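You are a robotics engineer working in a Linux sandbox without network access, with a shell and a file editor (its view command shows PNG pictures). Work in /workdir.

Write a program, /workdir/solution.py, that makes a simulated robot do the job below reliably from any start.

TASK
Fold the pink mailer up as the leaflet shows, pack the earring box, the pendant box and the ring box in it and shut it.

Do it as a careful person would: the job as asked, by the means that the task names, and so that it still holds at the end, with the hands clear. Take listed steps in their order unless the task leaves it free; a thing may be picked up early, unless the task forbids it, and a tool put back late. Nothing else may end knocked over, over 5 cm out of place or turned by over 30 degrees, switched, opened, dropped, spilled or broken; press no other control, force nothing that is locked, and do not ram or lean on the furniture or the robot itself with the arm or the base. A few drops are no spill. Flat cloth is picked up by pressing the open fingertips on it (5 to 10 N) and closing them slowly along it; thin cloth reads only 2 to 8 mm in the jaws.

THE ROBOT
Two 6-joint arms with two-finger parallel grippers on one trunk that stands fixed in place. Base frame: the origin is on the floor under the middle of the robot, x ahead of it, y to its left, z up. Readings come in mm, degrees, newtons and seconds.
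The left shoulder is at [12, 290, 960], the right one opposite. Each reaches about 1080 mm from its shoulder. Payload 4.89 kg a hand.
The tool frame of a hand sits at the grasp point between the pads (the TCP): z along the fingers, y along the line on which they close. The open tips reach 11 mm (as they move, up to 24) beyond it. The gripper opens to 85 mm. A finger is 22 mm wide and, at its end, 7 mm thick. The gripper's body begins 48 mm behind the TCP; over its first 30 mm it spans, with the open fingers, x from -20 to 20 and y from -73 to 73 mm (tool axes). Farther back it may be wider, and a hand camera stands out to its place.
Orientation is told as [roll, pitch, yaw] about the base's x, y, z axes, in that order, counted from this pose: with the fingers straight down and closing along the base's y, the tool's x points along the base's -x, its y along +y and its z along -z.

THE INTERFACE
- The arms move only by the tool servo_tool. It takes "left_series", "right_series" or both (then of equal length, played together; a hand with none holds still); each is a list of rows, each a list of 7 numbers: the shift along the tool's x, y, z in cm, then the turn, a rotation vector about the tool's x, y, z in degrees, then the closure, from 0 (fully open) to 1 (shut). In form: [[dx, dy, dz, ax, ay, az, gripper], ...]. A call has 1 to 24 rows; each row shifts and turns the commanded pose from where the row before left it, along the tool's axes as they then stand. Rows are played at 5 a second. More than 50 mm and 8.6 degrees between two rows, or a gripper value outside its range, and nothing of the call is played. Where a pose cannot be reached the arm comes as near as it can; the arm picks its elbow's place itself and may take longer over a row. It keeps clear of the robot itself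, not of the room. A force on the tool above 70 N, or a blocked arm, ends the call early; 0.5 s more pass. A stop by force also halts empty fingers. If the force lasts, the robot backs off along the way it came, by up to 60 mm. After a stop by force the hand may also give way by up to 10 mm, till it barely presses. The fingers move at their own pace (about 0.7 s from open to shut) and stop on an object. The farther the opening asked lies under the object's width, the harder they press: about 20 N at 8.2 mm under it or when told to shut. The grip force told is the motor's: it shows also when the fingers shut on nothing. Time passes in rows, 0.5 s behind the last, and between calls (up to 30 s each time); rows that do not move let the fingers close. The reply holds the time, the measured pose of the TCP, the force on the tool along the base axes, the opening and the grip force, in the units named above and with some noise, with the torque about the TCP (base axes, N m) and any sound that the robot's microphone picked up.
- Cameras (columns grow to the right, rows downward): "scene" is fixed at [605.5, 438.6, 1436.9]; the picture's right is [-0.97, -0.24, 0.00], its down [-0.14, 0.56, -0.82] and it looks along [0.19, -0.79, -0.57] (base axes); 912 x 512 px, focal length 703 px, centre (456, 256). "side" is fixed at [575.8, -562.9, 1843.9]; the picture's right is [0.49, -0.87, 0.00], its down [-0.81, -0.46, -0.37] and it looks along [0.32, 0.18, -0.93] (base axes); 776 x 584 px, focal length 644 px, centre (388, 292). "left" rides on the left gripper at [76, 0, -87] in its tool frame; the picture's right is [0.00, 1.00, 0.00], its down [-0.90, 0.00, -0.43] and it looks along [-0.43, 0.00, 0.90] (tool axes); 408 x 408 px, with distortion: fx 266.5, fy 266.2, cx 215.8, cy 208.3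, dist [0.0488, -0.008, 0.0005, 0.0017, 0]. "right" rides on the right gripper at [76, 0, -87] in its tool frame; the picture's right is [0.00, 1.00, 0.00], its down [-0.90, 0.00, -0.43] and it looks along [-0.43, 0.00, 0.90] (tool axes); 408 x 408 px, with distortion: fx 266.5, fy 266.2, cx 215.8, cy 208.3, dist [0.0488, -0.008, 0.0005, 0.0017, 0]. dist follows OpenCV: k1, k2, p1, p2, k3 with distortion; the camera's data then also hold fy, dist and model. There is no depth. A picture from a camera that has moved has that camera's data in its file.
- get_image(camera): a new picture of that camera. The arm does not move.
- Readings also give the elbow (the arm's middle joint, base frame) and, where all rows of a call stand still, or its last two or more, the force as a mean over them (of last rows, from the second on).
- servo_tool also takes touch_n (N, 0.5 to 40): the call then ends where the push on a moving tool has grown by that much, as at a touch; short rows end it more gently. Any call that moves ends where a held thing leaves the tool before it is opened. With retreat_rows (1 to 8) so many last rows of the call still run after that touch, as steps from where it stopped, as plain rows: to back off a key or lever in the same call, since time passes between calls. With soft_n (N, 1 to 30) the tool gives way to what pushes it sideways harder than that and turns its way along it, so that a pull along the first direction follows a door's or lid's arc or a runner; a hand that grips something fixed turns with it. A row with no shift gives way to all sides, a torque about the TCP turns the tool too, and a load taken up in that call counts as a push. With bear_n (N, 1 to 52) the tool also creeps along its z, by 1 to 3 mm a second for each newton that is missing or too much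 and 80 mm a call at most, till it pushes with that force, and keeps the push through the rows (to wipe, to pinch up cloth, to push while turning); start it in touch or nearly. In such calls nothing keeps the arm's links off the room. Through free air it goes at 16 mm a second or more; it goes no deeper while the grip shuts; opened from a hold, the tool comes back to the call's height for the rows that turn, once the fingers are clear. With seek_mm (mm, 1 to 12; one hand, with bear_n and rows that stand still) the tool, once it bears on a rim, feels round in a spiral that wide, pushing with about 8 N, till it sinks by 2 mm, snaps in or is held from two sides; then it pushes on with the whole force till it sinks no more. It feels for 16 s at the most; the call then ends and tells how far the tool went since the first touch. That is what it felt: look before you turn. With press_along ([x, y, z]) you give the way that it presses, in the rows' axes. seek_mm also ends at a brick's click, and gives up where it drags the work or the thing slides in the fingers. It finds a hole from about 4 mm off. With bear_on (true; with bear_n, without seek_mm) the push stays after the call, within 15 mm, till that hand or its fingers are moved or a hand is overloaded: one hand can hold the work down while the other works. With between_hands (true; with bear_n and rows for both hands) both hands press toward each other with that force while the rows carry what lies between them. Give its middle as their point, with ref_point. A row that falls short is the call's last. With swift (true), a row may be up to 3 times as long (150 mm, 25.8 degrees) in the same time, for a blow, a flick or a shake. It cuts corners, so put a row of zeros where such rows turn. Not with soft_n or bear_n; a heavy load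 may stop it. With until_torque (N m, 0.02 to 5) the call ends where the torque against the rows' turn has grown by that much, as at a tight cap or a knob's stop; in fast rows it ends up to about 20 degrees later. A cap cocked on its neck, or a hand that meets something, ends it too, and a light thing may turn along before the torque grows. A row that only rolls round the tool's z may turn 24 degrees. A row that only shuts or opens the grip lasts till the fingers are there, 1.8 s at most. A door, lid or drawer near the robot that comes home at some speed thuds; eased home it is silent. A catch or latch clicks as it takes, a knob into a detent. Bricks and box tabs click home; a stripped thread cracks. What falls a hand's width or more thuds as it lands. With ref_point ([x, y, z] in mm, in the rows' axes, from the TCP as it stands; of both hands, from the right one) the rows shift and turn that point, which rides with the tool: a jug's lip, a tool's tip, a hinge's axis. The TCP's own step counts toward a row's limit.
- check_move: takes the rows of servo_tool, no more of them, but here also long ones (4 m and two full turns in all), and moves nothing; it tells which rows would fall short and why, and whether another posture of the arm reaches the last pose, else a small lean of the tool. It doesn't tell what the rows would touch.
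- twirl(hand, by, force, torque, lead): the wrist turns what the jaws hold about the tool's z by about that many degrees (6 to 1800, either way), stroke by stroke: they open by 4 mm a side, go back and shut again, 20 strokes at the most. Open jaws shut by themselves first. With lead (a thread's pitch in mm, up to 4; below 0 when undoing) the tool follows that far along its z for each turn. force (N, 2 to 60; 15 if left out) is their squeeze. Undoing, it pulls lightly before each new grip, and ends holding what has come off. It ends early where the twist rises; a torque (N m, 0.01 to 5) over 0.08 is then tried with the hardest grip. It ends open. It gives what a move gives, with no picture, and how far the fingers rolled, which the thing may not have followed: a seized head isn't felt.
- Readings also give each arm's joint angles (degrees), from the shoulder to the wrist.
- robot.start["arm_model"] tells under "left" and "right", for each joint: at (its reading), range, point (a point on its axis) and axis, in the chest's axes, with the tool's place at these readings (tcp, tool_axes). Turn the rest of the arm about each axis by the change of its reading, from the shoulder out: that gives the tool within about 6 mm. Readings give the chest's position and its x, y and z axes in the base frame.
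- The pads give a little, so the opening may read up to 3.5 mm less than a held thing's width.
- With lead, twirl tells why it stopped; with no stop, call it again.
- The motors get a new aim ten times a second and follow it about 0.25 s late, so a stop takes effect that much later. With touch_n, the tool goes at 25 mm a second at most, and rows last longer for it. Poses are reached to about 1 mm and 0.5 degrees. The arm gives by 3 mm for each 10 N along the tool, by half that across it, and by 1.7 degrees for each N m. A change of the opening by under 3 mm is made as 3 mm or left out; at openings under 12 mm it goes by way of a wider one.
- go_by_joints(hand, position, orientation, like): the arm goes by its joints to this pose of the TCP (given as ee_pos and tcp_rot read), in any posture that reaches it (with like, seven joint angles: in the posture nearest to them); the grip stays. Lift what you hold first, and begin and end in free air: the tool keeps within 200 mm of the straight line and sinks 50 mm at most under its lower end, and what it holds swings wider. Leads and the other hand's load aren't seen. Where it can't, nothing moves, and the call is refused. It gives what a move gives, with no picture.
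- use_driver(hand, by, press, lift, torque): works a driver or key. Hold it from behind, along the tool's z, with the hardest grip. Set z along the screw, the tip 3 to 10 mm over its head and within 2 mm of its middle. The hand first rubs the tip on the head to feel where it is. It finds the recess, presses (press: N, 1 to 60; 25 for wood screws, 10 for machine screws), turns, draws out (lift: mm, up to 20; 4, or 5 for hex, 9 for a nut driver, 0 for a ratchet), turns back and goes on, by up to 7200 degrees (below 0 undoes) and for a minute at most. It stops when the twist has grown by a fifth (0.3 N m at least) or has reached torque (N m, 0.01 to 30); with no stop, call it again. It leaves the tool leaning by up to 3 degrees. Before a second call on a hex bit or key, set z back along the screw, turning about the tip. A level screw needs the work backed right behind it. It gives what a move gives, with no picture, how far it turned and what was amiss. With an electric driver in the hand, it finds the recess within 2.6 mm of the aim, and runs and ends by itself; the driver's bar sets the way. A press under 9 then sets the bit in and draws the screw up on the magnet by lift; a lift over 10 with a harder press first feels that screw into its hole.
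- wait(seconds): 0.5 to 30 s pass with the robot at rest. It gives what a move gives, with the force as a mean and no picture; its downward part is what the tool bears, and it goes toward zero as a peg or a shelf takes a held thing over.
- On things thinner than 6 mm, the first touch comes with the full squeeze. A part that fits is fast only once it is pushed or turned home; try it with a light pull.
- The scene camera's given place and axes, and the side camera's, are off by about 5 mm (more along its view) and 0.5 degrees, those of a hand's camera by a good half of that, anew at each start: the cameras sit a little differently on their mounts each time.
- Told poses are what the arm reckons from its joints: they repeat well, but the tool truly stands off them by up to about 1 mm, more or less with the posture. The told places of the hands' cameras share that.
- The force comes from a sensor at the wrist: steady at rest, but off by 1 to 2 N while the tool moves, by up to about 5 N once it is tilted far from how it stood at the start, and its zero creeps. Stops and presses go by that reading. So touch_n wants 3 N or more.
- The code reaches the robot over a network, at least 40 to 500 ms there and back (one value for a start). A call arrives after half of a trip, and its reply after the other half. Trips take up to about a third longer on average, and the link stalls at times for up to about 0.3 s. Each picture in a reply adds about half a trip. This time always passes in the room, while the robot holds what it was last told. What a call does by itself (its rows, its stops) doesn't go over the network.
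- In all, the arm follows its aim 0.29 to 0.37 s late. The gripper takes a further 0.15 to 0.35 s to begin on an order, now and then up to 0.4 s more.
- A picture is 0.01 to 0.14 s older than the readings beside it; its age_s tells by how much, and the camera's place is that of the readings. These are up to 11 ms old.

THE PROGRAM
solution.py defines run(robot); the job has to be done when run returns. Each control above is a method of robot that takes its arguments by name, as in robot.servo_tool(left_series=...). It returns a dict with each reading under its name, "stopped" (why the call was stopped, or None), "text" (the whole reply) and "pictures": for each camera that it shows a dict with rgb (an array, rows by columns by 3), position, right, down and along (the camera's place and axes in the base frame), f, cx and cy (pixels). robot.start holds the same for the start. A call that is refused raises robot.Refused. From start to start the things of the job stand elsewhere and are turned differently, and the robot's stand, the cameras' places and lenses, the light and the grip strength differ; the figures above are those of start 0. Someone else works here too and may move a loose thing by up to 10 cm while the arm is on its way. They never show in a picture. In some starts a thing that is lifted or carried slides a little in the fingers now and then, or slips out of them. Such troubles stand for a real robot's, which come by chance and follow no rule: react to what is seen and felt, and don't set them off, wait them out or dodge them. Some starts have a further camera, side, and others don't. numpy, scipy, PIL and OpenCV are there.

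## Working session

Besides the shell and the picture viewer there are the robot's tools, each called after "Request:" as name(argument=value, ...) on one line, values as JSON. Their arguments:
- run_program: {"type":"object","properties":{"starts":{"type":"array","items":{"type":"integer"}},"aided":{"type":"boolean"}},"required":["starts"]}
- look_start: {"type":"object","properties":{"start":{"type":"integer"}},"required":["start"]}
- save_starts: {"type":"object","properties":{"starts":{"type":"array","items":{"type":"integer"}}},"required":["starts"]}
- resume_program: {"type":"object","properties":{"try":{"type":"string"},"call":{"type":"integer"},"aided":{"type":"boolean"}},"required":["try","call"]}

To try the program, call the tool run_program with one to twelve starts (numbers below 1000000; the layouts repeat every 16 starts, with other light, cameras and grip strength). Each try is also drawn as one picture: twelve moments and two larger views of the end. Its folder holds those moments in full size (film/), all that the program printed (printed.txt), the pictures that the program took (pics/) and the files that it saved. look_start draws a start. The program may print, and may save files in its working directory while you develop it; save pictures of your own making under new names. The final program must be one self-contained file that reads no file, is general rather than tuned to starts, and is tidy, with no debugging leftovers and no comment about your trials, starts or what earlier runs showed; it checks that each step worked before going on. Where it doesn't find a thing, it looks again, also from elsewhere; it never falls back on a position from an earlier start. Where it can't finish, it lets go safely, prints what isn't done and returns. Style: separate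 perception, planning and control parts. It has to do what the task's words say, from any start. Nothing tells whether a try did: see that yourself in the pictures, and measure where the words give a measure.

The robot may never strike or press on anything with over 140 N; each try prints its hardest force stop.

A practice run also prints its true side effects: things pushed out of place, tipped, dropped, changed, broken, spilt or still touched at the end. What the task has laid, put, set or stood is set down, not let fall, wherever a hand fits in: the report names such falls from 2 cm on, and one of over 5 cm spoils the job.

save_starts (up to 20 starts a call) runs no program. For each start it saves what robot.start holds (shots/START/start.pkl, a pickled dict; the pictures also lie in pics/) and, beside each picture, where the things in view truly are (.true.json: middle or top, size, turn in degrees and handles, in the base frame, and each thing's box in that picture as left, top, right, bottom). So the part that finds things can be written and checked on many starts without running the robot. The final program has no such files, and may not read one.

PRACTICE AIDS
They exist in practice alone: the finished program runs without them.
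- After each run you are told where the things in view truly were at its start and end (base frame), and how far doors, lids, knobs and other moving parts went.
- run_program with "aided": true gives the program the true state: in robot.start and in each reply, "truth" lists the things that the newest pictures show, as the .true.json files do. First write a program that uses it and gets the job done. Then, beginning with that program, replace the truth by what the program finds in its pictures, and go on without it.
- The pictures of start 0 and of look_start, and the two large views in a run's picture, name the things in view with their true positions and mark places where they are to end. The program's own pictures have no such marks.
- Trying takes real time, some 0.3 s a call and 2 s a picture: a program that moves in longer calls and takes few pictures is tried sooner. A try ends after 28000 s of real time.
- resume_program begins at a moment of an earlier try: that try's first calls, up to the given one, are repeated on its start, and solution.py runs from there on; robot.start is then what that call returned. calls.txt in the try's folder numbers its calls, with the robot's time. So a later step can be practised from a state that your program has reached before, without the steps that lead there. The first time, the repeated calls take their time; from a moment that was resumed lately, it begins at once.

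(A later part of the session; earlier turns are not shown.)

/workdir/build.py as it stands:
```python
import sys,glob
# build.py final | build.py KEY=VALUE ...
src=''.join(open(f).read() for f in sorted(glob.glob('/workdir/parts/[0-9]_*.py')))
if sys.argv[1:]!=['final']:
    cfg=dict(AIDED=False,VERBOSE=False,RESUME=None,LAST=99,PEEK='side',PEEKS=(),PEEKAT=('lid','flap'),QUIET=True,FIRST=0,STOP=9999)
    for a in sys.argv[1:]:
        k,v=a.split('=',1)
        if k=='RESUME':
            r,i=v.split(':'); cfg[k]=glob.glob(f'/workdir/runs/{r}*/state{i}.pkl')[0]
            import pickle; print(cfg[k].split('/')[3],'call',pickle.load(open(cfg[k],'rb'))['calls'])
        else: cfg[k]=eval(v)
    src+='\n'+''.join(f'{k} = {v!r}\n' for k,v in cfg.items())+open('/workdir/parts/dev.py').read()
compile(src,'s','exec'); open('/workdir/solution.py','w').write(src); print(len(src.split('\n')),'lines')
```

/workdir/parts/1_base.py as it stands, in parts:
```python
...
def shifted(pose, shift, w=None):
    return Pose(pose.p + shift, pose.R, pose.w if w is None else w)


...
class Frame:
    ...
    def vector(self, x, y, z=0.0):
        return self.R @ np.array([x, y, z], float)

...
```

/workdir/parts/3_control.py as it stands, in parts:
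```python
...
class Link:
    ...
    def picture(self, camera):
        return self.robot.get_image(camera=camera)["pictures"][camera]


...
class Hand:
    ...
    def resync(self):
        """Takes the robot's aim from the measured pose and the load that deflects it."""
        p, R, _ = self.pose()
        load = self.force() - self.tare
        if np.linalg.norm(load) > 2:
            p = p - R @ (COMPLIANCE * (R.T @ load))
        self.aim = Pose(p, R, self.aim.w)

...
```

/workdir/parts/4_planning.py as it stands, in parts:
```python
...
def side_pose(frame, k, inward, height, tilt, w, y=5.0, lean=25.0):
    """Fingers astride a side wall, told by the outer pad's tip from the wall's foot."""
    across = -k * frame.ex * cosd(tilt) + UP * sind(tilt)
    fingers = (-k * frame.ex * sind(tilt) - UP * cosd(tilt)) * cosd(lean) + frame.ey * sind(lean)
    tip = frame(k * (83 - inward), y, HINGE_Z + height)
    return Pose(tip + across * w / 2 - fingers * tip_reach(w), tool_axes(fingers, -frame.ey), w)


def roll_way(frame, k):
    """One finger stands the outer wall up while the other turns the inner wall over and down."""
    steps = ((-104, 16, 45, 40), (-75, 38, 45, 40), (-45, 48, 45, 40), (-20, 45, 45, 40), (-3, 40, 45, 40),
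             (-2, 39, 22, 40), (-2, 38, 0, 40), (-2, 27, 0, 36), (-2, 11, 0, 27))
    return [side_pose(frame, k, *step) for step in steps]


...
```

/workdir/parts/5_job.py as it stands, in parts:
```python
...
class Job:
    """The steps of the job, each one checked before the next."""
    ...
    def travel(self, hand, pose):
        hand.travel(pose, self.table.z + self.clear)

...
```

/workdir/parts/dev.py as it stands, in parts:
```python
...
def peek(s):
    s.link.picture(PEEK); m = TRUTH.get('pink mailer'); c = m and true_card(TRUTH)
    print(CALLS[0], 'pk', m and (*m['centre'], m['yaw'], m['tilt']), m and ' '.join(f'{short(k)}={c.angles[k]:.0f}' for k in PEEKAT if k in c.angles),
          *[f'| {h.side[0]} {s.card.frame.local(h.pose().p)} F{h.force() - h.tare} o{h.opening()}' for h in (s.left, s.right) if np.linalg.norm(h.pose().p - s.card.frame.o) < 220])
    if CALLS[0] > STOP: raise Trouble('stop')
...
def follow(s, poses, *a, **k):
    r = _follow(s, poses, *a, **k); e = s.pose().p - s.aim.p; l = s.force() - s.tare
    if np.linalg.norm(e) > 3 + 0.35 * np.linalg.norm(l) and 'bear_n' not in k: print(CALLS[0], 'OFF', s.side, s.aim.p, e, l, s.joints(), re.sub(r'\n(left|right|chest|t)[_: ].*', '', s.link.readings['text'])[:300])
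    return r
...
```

Request:
resume_program(try="064_start1", call=236, aided=true)

```text
start 1: the program ran to its end; ended at 524 s after 8 calls; force stops 0; side effects: mailer right front ear is still touched; mailer left side is still touched; mailer left inner is still touched; mailer right back ear is still touched; picture: runs/066_start1/film.png
truly, at the start (base frame, mm): pink mailer middle [758.0, -342.0, 741.0], turned -85.0 degrees; earring box middle [636.0, -87.0, 750.0], turned 158.0 degrees; pink mailer inside top [762.0, -341.0, 743.0], turned -85.0 degrees; pendant box middle [651.0, -187.0, 749.0], turned 51.0 degrees; ring box middle [899.0, -168.0, 752.0], turned 45.0 degrees; polish jar middle [705.0, 15.0, 760.0], turned -90.0 degrees; cleaner bottle middle [705.0, -42.0, 773.0], turned -90.0 degrees; wax stick middle [763.0, 15.0, 763.0], turned -90.0 degrees; dusting brush middle [815.0, 15.0, 772.0], turned -90.0 degrees; ear back tin middle [767.0, -42.0, 760.0], turned -90.0 degrees; yellow cloth middle [831.0, 178.0, 756.0], its own corners [[731.0, 209.0, 752.0], [751.0, 140.0, 752.0], [916.0, 164.0, 741.0], [904.0, 260.0, 741.0]], 29% lying open; buffing block middle [843.0, -42.0, 758.0], turned -90.0 degrees; pink mailer front wall middle [686.0, -348.0, 741.0], turned to 0.0 degrees (shut 90.0, open 0.0); pink mailer right front ear middle [695.0, -448.0, 741.0], turned to -0.0 degrees (shut 90.0, open 0.0); pink mailer left front ear middle [679.0, -247.0, 741.0], turned to -0.0 degrees (shut 90.0, open 0.0); pink mailer left inner wall middle [745.0, -181.0, 741.0], turned to 0.0 degrees (shut 90.0, open 0.0)
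truly, at the end (base frame, mm): pink mailer middle [652.0, -331.0, 751.0], turned -91.0 degrees; earring box middle [821.0, -745.0, 750.0], turned 180.0 degrees; pink mailer inside top [656.0, -331.0, 752.0], turned -91.0 degrees; pendant box middle [651.0, -745.0, 749.0], turned 90.0 degrees; pink mailer left wall top middle [653.0, -249.0, 811.0], turned to 46.4 degrees (shut 90.0, open 0.0); pink mailer left inner wall middle [653.0, -270.0, 801.0], turned to 78.8 degrees (shut 90.0, open 0.0); pink mailer right front ear middle [619.0, -415.0, 766.0], turned to 83.7 degrees (shut 90.0, open 0.0); pink mailer left outer wall middle [653.0, -247.0, 785.0], turned to 80.7 degrees (shut 90.0, open 0.0); pink mailer right outer wall middle [650.0, -434.0, 755.0], turned to 40.4 degrees (shut 90.0, open 0.0); pink mailer right back ear middle [683.0, -416.0, 767.0], turned to 84.1 degrees (shut 90.0, open 0.0); pink mailer right wall top middle [650.0, -457.0, 770.0], turned to 1.1 degrees (shut 90.0, open 0.0); pink mailer left front ear middle [622.0, -254.0, 785.0], turned to 89.1 degrees (shut 90.0, open 0.0); pink mailer left back ear middle [685.0, -254.0, 786.0], turned to 87.0 degrees (shut 90.0, open 0.0); pink mailer right inner wall middle [650.0, -478.0, 786.0], turned to 1.1 degrees (shut 90.0, open 0.0); pink mailer left lid wing middle [720.0, -254.0, 855.0], turned to 0.2 degrees (shut 90.0, open 0.0); pink mailer right lid wing middle [718.0, -431.0, 835.0], turned to -0.6 degrees (shut 90.0, open 0.0)
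truly, parts that move: pink mailer front wall turns from 90 (shut) to 0 (open) degrees: 0 at the start, 0 to 89 on the way, 84.4 at the end; pink mailer right front ear turns from 90 (shut) to 0 (open) degrees: -0 at the start, -0 to 91 on the way, 83.7 at the end; pink mailer left front ear turns from 90 (shut) to 0 (open) degrees: -0 at the start, -0 to 89.9 on the way, 89.1 at the end; pink mailer left inner wall turns from 90 (shut) to 0 (open) degrees: 0 at the start, 0 to 110.1 on the way, 78.8 at the end; pink mailer right inner wall turns from 90 (shut) to 0 (open) degrees: 1.2 at the start, 1.1 to 1.2 on the way, 1.1 at the end; pink mailer right wall top turns from 90 (shut) to 0 (open) degrees: 1.2 at the start, 1.1 to 1.2 on the way, 1.1 at the end; pink mailer right outer wall turns from 90 (shut) to 0 (open) degrees: 40.5 at the start, 40.4 to 40.5 on the way, 40.4 at the end; pink mailer right back ear turns from 90 (shut) to 0 (open) degrees: 88.8 at the start, 84.1 to 91.2 on the way, 84.1 at the end
== 6 rolling the side walls over call 214 
215 pk (650.0, -335.0, 744.0, -91.0, 2) bw=80 fw=85 low=90 lwt=70 liw=110 lbe=90 lfe=89 | l [-81.   -3.9  36.5] F[0. 0. 0.] o9.8 | r [80.8  0.7 57.6] F[0. 0. 0.] o23.0
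218 pk (651.0, -337.0, 745.0, -91.0, 2) bw=80 fw=84 low=89 lwt=62 liw=106 lbe=89 lfe=89 | l [-76.5  -4.8  40.7] F[-0.1 -3.4  0. ] o20.3 | r [80.7  0.2 57.7] F[-0.3  1.9  0.7] o23.0
220 OFF left [ 645.4 -259.2  822.8] [0.3 0.6 3.9] [ 0.  -1.4 -0.6] [ 45.2  59.9  53.9 132.3 107.1  41.4] t: 523.3
221 pk (652.0, -331.0, 751.0, -91.0, 6) bw=79 fw=83 low=81 lwt=46 liw=79 lbe=87 lfe=89 | l [-78.6  -4.5  86.4] F[ 0.  -1.4 -0.6] o26.9 | r [81.2  0.2 57.7] F[-0.5  0.2  1.3] o23.0
```

```bash
cd /workdir; cat > parts/6_exp.py <<'E'

def _exp(self):
    hand, frame, k = self.left, self.card.frame, -1
    self.right.resync(); self.left.resync(); self.right.tare = np.zeros(3); self.left.aim = self.left.aim._replace(w=0)
    self.peek(); self.link.picture("right")
    way = roll_way(frame, k)
    self.travel(hand, shifted(way[0], frame.vector(40 * k, 0, 110)))
    hand.follow([shifted(way[0], frame.vector(40 * k, 0)), way[0]]); self.peek()
    for w in way[1:]:
        hand.follow([w], step=12, turn_step=5); self.peek()
    hand.follow([side_pose(frame, k, -1.5, 13, 0, 14)] * 3); self.peek()
    hand.follow([side_pose(frame, k, -1.5, 14.5, 0, 9.7)._replace(w=0)] * 4); self.peek(); self.link.picture("right")
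Job.roll_sides = _exp
E
python3 build.py RESUME=064_start1:6 LAST=6 "PEEK='side'" "PEEKAT=('back wall','front wall','left outer wall','left wall top','left inner wall')"
```

```text
064_start1 call 214
1844 lines
```

Request:
resume_program(try="064_start1", call=230, aided=true)

```text
start 1: the program ran to its end; ended at 529 s after 27 calls; force stops 0; side effects: mailer right front ear is still touched; mailer right back ear is still touched; mailer left side is still touched; mailer left inner is still touched; picture: runs/067_start1/film.png
truly, at the start (base frame, mm): pink mailer middle [758.0, -342.0, 741.0], turned -85.0 degrees; earring box middle [636.0, -87.0, 750.0], turned 158.0 degrees; pink mailer inside top [762.0, -341.0, 743.0], turned -85.0 degrees; pendant box middle [651.0, -187.0, 749.0], turned 51.0 degrees; ring box middle [899.0, -168.0, 752.0], turned 45.0 degrees; polish jar middle [705.0, 15.0, 760.0], turned -90.0 degrees; cleaner bottle middle [705.0, -42.0, 773.0], turned -90.0 degrees; wax stick middle [763.0, 15.0, 763.0], turned -90.0 degrees; dusting brush middle [815.0, 15.0, 772.0], turned -90.0 degrees; ear back tin middle [767.0, -42.0, 760.0], turned -90.0 degrees; yellow cloth middle [831.0, 178.0, 756.0], its own corners [[731.0, 209.0, 752.0], [751.0, 140.0, 752.0], [916.0, 164.0, 741.0], [904.0, 260.0, 741.0]], 29% lying open; buffing block middle [843.0, -42.0, 758.0], turned -90.0 degrees; pink mailer front wall middle [686.0, -348.0, 741.0], turned to 0.0 degrees (shut 90.0, open 0.0); pink mailer right front ear middle [695.0, -448.0, 741.0], turned to -0.0 degrees (shut 90.0, open 0.0); pink mailer left front ear middle [679.0, -247.0, 741.0], turned to -0.0 degrees (shut 90.0, open 0.0); pink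 mailer left inner wall middle [745.0, -181.0, 741.0], turned to 0.0 degrees (shut 90.0, open 0.0)
truly, at the end (base frame, mm): pink mailer middle [650.0, -337.0, 744.0], turned -90.0 degrees; earring box middle [821.0, -745.0, 750.0], turned 180.0 degrees; pink mailer inside top [654.0, -337.0, 745.0], turned -90.0 degrees; pendant box middle [651.0, -745.0, 749.0], turned 90.0 degrees; pink mailer left inner wall middle [651.0, -260.0, 773.0], turned to 110.3 degrees (shut 90.0, open 0.0); pink mailer left outer wall middle [651.0, -254.0, 770.0], turned to 89.9 degrees (shut 90.0, open 0.0); pink mailer left wall top middle [651.0, -258.0, 795.0], turned to 69.8 degrees (shut 90.0, open 0.0); pink mailer left front ear middle [620.0, -257.0, 771.0], turned to 89.4 degrees (shut 90.0, open 0.0); pink mailer left back ear middle [683.0, -257.0, 772.0], turned to 89.7 degrees (shut 90.0, open 0.0); pink mailer right front ear middle [619.0, -418.0, 767.0], turned to 89.0 degrees (shut 90.0, open 0.0); pink mailer right back ear middle [683.0, -418.0, 768.0], turned to 89.2 degrees (shut 90.0, open 0.0); pink mailer right outer wall middle [650.0, -439.0, 757.0], turned to 40.5 degrees (shut 90.0, open 0.0); pink mailer right wall top middle [650.0, -460.0, 774.0], turned to 1.1 degrees (shut 90.0, open 0.0); pink mailer right inner wall middle [650.0, -480.0, 792.0], turned to 1.1 degrees (shut 90.0, open 0.0); pink mailer right lid wing middle [718.0, -428.0, 836.0], turned to -0.6 degrees (shut 90.0, open 0.0); pink mailer front wall middle [599.0, -337.0, 768.0], turned to 83.0 degrees (shut 90.0, open 0.0)
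truly, parts that move: pink mailer front wall turns from 90 (shut) to 0 (open) degrees: 0 at the start, 0 to 89 on the way, 83 at the end; pink mailer right front ear turns from 90 (shut) to 0 (open) degrees: -0 at the start, -0 to 89.9 on the way, 89 at the end; pink mailer left front ear turns from 90 (shut) to 0 (open) degrees: -0 at the start, -0 to 109.2 on the way, 89.4 at the end; pink mailer left inner wall turns from 90 (shut) to 0 (open) degrees: 0 at the start, 0 to 110.3 on the way, 110.3 at the end; pink mailer right inner wall turns from 90 (shut) to 0 (open) degrees: 1.2 at the start, 1.1 to 1.2 on the way, 1.1 at the end; pink mailer right wall top turns from 90 (shut) to 0 (open) degrees: 1.2 at the start, 1.1 to 1.2 on the way, 1.1 at the end; pink mailer right outer wall turns from 90 (shut) to 0 (open) degrees: 40.5 at the start, 40.5 to 40.5 on the way, 40.5 at the end; pink mailer right back ear turns from 90 (shut) to 0 (open) degrees: 88.8 at the start, 88.3 to 90.3 on the way, 89.2 at the end
== 6 rolling the side walls over call 214 
215 pk (649.0, -337.0, 742.0, -91.0, 0) bw=79 fw=86 | r [81.   0.2 57.4] F[-0.6  0.3  8.2] o23.0
219 pk (650.0, -337.0, 742.0, -91.0, 0) bw=78 fw=86 low=40 lwt=1 liw=1 | l [-187.2   -3.7   45.6] F[ 0.   0.1 -0.5] o40.2 | r [80.2  1.1 58.1] F[0.2 0.1 8.2] o23.0
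221 pk (650.0, -337.0, 742.0, -91.0, 1) bw=78 fw=85 low=62 lwt=2 liw=1 | l [-157.8   -4.    67.7] F[ 0.5  0.7 -0.7] o40.2 | r [80.6  0.9 58.1] F[ 0.  -0.6  8.5] o23.0
223 pk (650.0, -337.0, 743.0, -91.0, 1) bw=78 fw=85 low=82 lwt=3 liw=2 | l [-127.7   -4.    77.7] F[ 0.8  1.1 -0.7] o40.2 | r [80.7  0.9 58.1] F[-0.5 -1.   8.5] o23.0
225 pk (649.0, -337.0, 743.0, -91.0, 1) bw=78 fw=85 low=91 lwt=18 liw=11 | l [-103.5   -4.1   76. ] F[0.3 3.5 0.7] o40.2 | r [80.6  0.8 58.2] F[-0.7 -0.8  8.9] o23.0
227 pk (649.0, -337.0, 741.0, -91.0, 0) bw=78 fw=85 low=92 lwt=47 liw=11 | l [-87.1  -3.4  70.2] F[0.4 2.6 1.2] o41.3 | r [80.2  0.8 58.3] F[-0.4  0.1  8.9] o23.0
229 pk (649.0, -338.0, 741.0, -90.0, 0) bw=79 fw=85 low=92 lwt=71 liw=14 | l [-74.6  -3.7  69.1] F[1.1 2.2 2.4] o41.3 | r [80.4  0.7 58.1] F[-0.7 -0.3  8.4] o23.0
231 pk (649.0, -338.0, 741.0, -90.0, 0) bw=80 fw=85 low=91 lwt=77 liw=39 | l [-64.7  -3.7  61.8] F[1.  0.5 4.1] o42.1 | r [80.4  0.6 57.8] F[-0.8  0.1  7.7] o23.0
233 pk (649.0, -338.0, 741.0, -90.0, 0) bw=80 fw=85 low=90 lwt=75 liw=62 | l [-66.1  -4.2  50.3] F[ 0.  -0.1  2.4] o36.7 | r [80.4  0.6 57.7] F[-0.8 -0.5  8.1] o23.0
235 pk (649.0, -338.0, 741.0, -91.0, 0) bw=80 fw=85 low=89 lwt=74 liw=85 | l [-71.3  -4.8  33.9] F[ 0.6 -1.4  2.4] o27.3 | r [80.4  0.7 57.7] F[-0.9 -0.6  7.6] o23.0
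  236 l [ 645.8 -259.5  776.8] F [0.  1.  0.3] o 14.8 stopped in row 3 (left hand): the held thing left the tool; the comman 
238 pk (650.0, -337.0, 743.0, -90.0, 1) bw=80 fw=83 low=89 lwt=69 liw=104 | l [-77.6  -5.3  35.3] F[0.5 1.2 0.2] o14.8 | r [80.9  0.7 59.3] F[-0.6 -0.6  3.1] o23.0
240 pk (650.0, -337.0, 744.0, -90.0, 2) bw=80 fw=83 low=90 lwt=70 liw=110 | l [-79.7  -4.7  36.5] F[ 0.8 -1.2 -2.4] o9.8 | r [80.7  0.9 59.6] F[-1.   0.1  3.7] o23.0
```

```bash
cd /workdir; ls; ls parts; wc -l parts/*; cat parts/1_base.py
```

```text
__pycache__
boxtest.py
build.py
card.py
dump.py
ed.py
gaps.py
geo.py
kin.py
lib.py
ov.py
parts
pics
probe.npy
pt.py
reach.py
runs
search1.py
search2.py
shots
show.py
solution.py
start0
t.py
1_base.py
2_perception.py
3_control.py
4_planning.py
5_job.py
6_exp.py
dev.py
  287 parts/1_base.py
  407 parts/2_perception.py
  207 parts/3_control.py
  338 parts/4_planning.py
  484 parts/5_job.py
   13 parts/6_exp.py
   96 parts/dev.py
 1832 total
"""Folds the pink mailer, packs the three jewellery boxes in it and shuts it.

A flat panel cannot be picked off the table, and a crease keeps only part of a
fold.  So the blank is first turned so that its ears, side walls and tuck flap
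hang over the table's edge, where they are creased.  It is then put together in
the leaflet's order, packed and shut.  Lengths are in mm, angles in degrees.
"""
import math
import re
from collections import namedtuple
from contextlib import contextmanager, suppress

import cv2
import numpy as np
from scipy.spatial.transform import Rotation


# =============================================================================
# Geometry
# =============================================================================

UP = np.array([0.0, 0.0, 1.0])
Pose = namedtuple("Pose", "p R w")  # TCP, tool axes as columns, opening


class Trouble(Exception):
    """A step did not work."""


def sind(angle):
    return math.sin(math.radians(angle))


def cosd(angle):
    return math.cos(math.radians(angle))


def wrap(angle, period=360.0):
    return (angle + period / 2) % period - period / 2


def unit(vector):
    vector = np.asarray(vector, float)
    return vector / np.linalg.norm(vector)


def turn(axis, angle):
    """Rotation matrix about a unit axis."""
    x, y, z = axis
    cross = np.array([[0, -z, y], [z, 0, -x], [-y, x, 0]], float)
    return np.eye(3) + sind(angle) * cross + (1 - cosd(angle)) * cross @ cross


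def rotation_vector(R):
    return np.degrees(Rotation.from_matrix(R).as_rotvec())


def rotation_matrix(vector):
    return Rotation.from_rotvec(np.radians(vector)).as_matrix()


def tool_axes(fingers, camera_side):
    """Tool axes from the fingers' direction and the side that the camera is on."""
    z = unit(fingers)
    x = unit(np.asarray(camera_side, float) - z * np.dot(camera_side, z))
    return np.stack([x, np.cross(z, x), z], axis=1)


def leaning(azimuth, tilt, camera_below=True):
    """Tool axes with the fingers down, leaning by tilt toward the azimuth."""
    ahead = np.array([cosd(azimuth), sind(azimuth), 0.0])
    top = ahead * cosd(tilt) + UP * sind(tilt)
    return tool_axes(ahead * sind(tilt) - UP * cosd(tilt), -top if camera_below else top)


def shifted(pose, shift, w=None):
    return Pose(pose.p + shift, pose.R, pose.w if w is None else w)


def rolled(pose, angle):
    return Pose(pose.p, pose.R @ turn(UP, angle), pose.w)


class Frame:
    """A level frame with its origin at o, turned by yaw about the vertical."""

    def __init__(self, x, y, z, yaw):
        self.o = np.array([x, y, z], float)
        self.yaw = float(yaw)
        self.R = turn(UP, yaw)
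        self.ex, self.ey = self.R[:, 0], self.R[:, 1]

    def __call__(self, x, y, z=0.0):
        return self.o + self.vector(x, y, z)

    def vector(self, x, y, z=0.0):
        return self.R @ np.array([x, y, z], float)

    def local(self, points):
        return (np.asarray(points) - self.o) @ self.R

    def toward(self, other, share):
        return Frame(*(self.o + (other.o - self.o) * share), self.yaw + (other.yaw - self.yaw) * share)

    def near(self, other, distance, angle):
        return np.linalg.norm(self.o - other.o) <= distance and abs(wrap(self.yaw - other.yaw)) <= angle


# =============================================================================
# Models of the mailer, the boxes and the robot
# =============================================================================

# The mailer's frame has its origin under the middle of the floor, Y toward the
# lid and X toward the right side wall.  Hinge angles are 0 in the flat blank.
THICKNESS = 2.9
HINGE_Z = THICKNESS / 2
BLANK_MIDDLE = (0.0, 47.0)
SIDES = {1: "right", -1: "left"}
ENDS = {1: "back", -1: "front"}
Panel = namedtuple("Panel", "parent hinge outward outline")


def blank_panels():
    def mirrored(half):
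        return half + [(-x, y) for x, y in reversed(half)]

    notch = [(11.0, -97.0), (9.5, -91.5), (5.5, -87.5)]
    rounding = [(67.3, 213.5), (65.2, 220.4), (62, 225.4), (55, 231), (47, 233.6)]
    panels = {
        "floor": Panel(None, None, None, mirrored([(83, -49), (83, 49)])),
        "front wall": Panel("floor", (0, -49), (0, -1), mirrored([(80.5, -49), (80.5, -97)] + notch)),
        "back wall": Panel("floor", (0, 49), (0, 1), mirrored([(80.5, 49), (80.5, 97)])),
        "lid": Panel("back wall", (0, 97), (0, 1), mirrored([(72.3, 97), (72.3, 191.5)])),
        "flap": Panel("lid", (0, 191.5), (0, 1), mirrored([(67.3, 191.5)] + rounding)),
    }
    for k, side in SIDES.items():
        def add(name, parent, hinge, outline, s=1):
            panels[f"{side} {name}"] = Panel(parent, (k * hinge, 0), (k, 0), [(k * x, s * y) for x, y in outline])

        for s, end in ENDS.items():
            add(f"{end} ear", f"{end} wall", 80.5, [(80.5, 52.5), (125, 52.5), (125, 79), (100, 93.7), (80.5, 95)], s)
        add("outer wall", "floor", 83, [(83, -50.3), (131.5, -50.3), (131.5, 50.3), (83, 50.3)])
        add("wall top", f"{side} outer wall", 131.5, [(131.5, -46.5), (138.3, -46.5), (138.3, 46.5), (131.5, 46.5)])
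        add("inner wall", f"{side} wall top", 138.3,
            [(138.3, -46), (184, -43.5), (184, -10), (186.8, -7), (186.8, 7), (184, 10), (184, 43.5), (138.3, 46)])
        add("wing", "lid", 72.3,
            [(72.3, 99), (79, 99.5), (89.2, 107.4), (97.9, 117.2), (111, 139), (111, 171.3), (72.3, 185.3)])
    return panels


PANELS = blank_panels()
# the hinges that the rolled side walls lock, and their angles
LOCKED = {"front wall": 89.5, "back wall": 89.5,
          **{f"{side} {part}": angle for side in SIDES.values() for part, angle in
             (("front ear", 89.5), ("back ear", 89.5), ("outer wall", 89.5), ("wall top", 92.5), ("inner wall", 87.0))}}


class Card:
    """The mailer as it stands: its frame and its hinge angles."""

    def __init__(self, frame, angles=None):
        self.frame = frame
        self.angles = dict(angles or {})
        self._placed = {"floor": (frame.R, frame.o)}

    def angle(self, name):
        return self.angles.get(name, 0.0)

    def folded(self, angles):
        return Card(self.frame, {**self.angles, **angles})

    def moved(self, frame):
        return Card(frame, self.angles)

    def placed(self, name):
        """Rotation and shift that take a panel from the flat blank to the base frame."""
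        if name not in self._placed:
            parent, hinge, outward, _ = PANELS[name]
            R, t = self.placed(parent)
            fold = turn((outward[1], -outward[0], 0), self.angle(name))
            pivot = np.array([*hinge, HINGE_Z])
            self._placed[name] = R @ fold, R @ (pivot - fold @ pivot) + t
        return self._placed[name]

    def point(self, name, x, y, z=HINGE_Z):
        R, t = self.placed(name)
        return R @ np.array([x, y, z]) + t


BOXES = {"earring box": (52.0, 52.0, 20.0), "pendant box": (40.0, 66.0, 18.0), "ring box": (38.0, 38.0, 24.0)}

FULL_OPENING = 85.0
PAD_THICKNESS = 7.5
PAD_HALF_WIDTH = 11.0


def tip_reach(w):
    """How far the fingertips stand beyond the TCP at an opening."""
    return math.sqrt(57.5 ** 2 - (w / 2 - 5.6) ** 2) - 33.8


def hand_spheres(pose):
    """Spheres (x, y, z, radius) that cover the gripper, its camera and the flange."""
    half, tip, shut = pose.w / 2, tip_reach(pose.w), 1 - pose.w / FULL_OPENING
    spheres = [(0, 0, -85, 30), (0, 0, -110, 40), (0, 0, -135, 42), (0, 0, -165, 42), (0, 0, -200, 44),
               (0, 0, -242, 48), (0, 0, -270, 46), (82, 0, -100, 24), (58, 0, -115, 13),
               (-45, 0, -100, 20), (-45, 0, -122, 20)]
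    for s in (-1, 1):
        joint = np.array([0, s * (half + 18), tip - 51])
        knuckle = np.array([0, s * (55 - 6 * shut), 24 * shut - 90])
        spheres += [(x, s * (half + 4), tip - z, 4.5) for x in (-7, 0, 7) for z in (4, 12, 20, 28, 34)]
        spheres += [(0, s * (half + 5), tip - 24, 11), (0, s * (half + 10), tip - 38, 14), (*joint, 15),
                    (*(joint + knuckle) / 2, 16), (*knuckle, 16)]
        spheres += [(x, s * (half + 13) / 2, (tip - 123) / 2, 11) for x in (-9, 9)]
    spheres = np.array(spheres, float)
    return np.c_[spheres[:, :3] @ pose.R.T + pose.p, spheres[:, 3]]


def sphere_gap(a, b):
    return (np.linalg.norm(a[:, None, :3] - b[None, :, :3], axis=2) - a[:, None, 3] - b[None, :, 3]).min()


class Arm:
    """Kinematics of one arm, from the model in the start readings."""

    def __init__(self, start, side):
        model = start["arm_model"][side]
        chest, origin = np.array(start["chest axes"]).T, np.array(start["chest position"])
        self.moving = [i for i, (low, high) in enumerate(model["range"]) if high > low]
        self.zero = np.array(model["at"])[self.moving]
        self.limits = np.array(model["range"])[self.moving]
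        self.points = np.array(model["point"])[self.moving] @ chest.T + origin
        self.axes = [unit(chest @ model["axis"][i]) for i in self.moving]
        self.tcp = chest @ model["tcp"] + origin
        self.tool = chest @ np.array(model["tool_axes"]).T

    def forward(self, joints):
        """TCP, tool axes, and a point on each joint's axis and that axis."""
        R, t, points, axes = np.eye(3), np.zeros(3), [], []
        for point, axis, angle in zip(self.points, self.axes, joints - self.zero):
            points.append(R @ point + t)
            axes.append(R @ axis)
            step = turn(axis, angle)
            R, t = R @ step, R @ (point - step @ point) + t
        return R @ self.tcp + t, R @ self.tool, np.array(points), np.array(axes)

    def inverse(self, pose, joints):
        """Joint angles near the given ones that reach the pose, or None."""
        for _ in range(60):
            p, R, points, axes = self.forward(joints)
            error = np.r_[pose.p - p, 300 * np.radians(rotation_vector(pose.R @ R.T))]
            if np.linalg.norm(error) < 0.5:
                return joints
            J = np.vstack([np.cross(axes, p - points).T, 300 * axes.T])
            step = np.degrees(np.linalg.solve(J.T @ J + 100 * np.eye(len(joints)), J.T @ error))
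            joints = np.clip(joints + step * min(1, 20 / abs(step).max()), *self.limits.T)
        return None

    def track(self, poses):
        """Joint angles along the poses, or None if the arm cannot follow them."""
        for roll in (0, -120, 120):
            course = [np.r_[self.zero[:-1], roll]]
            for pose in poses:
                course.append(self.inverse(pose, course[-1]))
                if course[-1] is None:
                    break
            else:
                return np.array(course[1:])
        return None

    def strain(self, poses):
        """By how many degrees a way folds the arm too far on itself, or stretches it too far."""
        course = self.track(poses)
        if course is None:
            return math.inf
        elbow, wrist = course[:, 2], course[:, 3]
        return max((elbow + 0.3 * np.maximum(0, wrist - 220)).max() - 155, 20 - elbow.min())

    def spheres(self, joints):
        """Spheres that cover the forearm and the wrist."""
        p, R, points, _ = self.forward(joints)
        elbow, wrist, bend, flange = points[2], points[3], points[4], p - 242 * R[:, 2]
        links = ((elbow, wrist), (wrist + 0.3 * (wrist - bend), bend), (bend + 0.3 * (bend - flange), flange))
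        centres = np.vstack([np.linspace(a, b, int(np.linalg.norm(a - b) / 30) + 2) for a, b in links])
        return np.c_[centres, np.full(len(centres), 48.0)]
```

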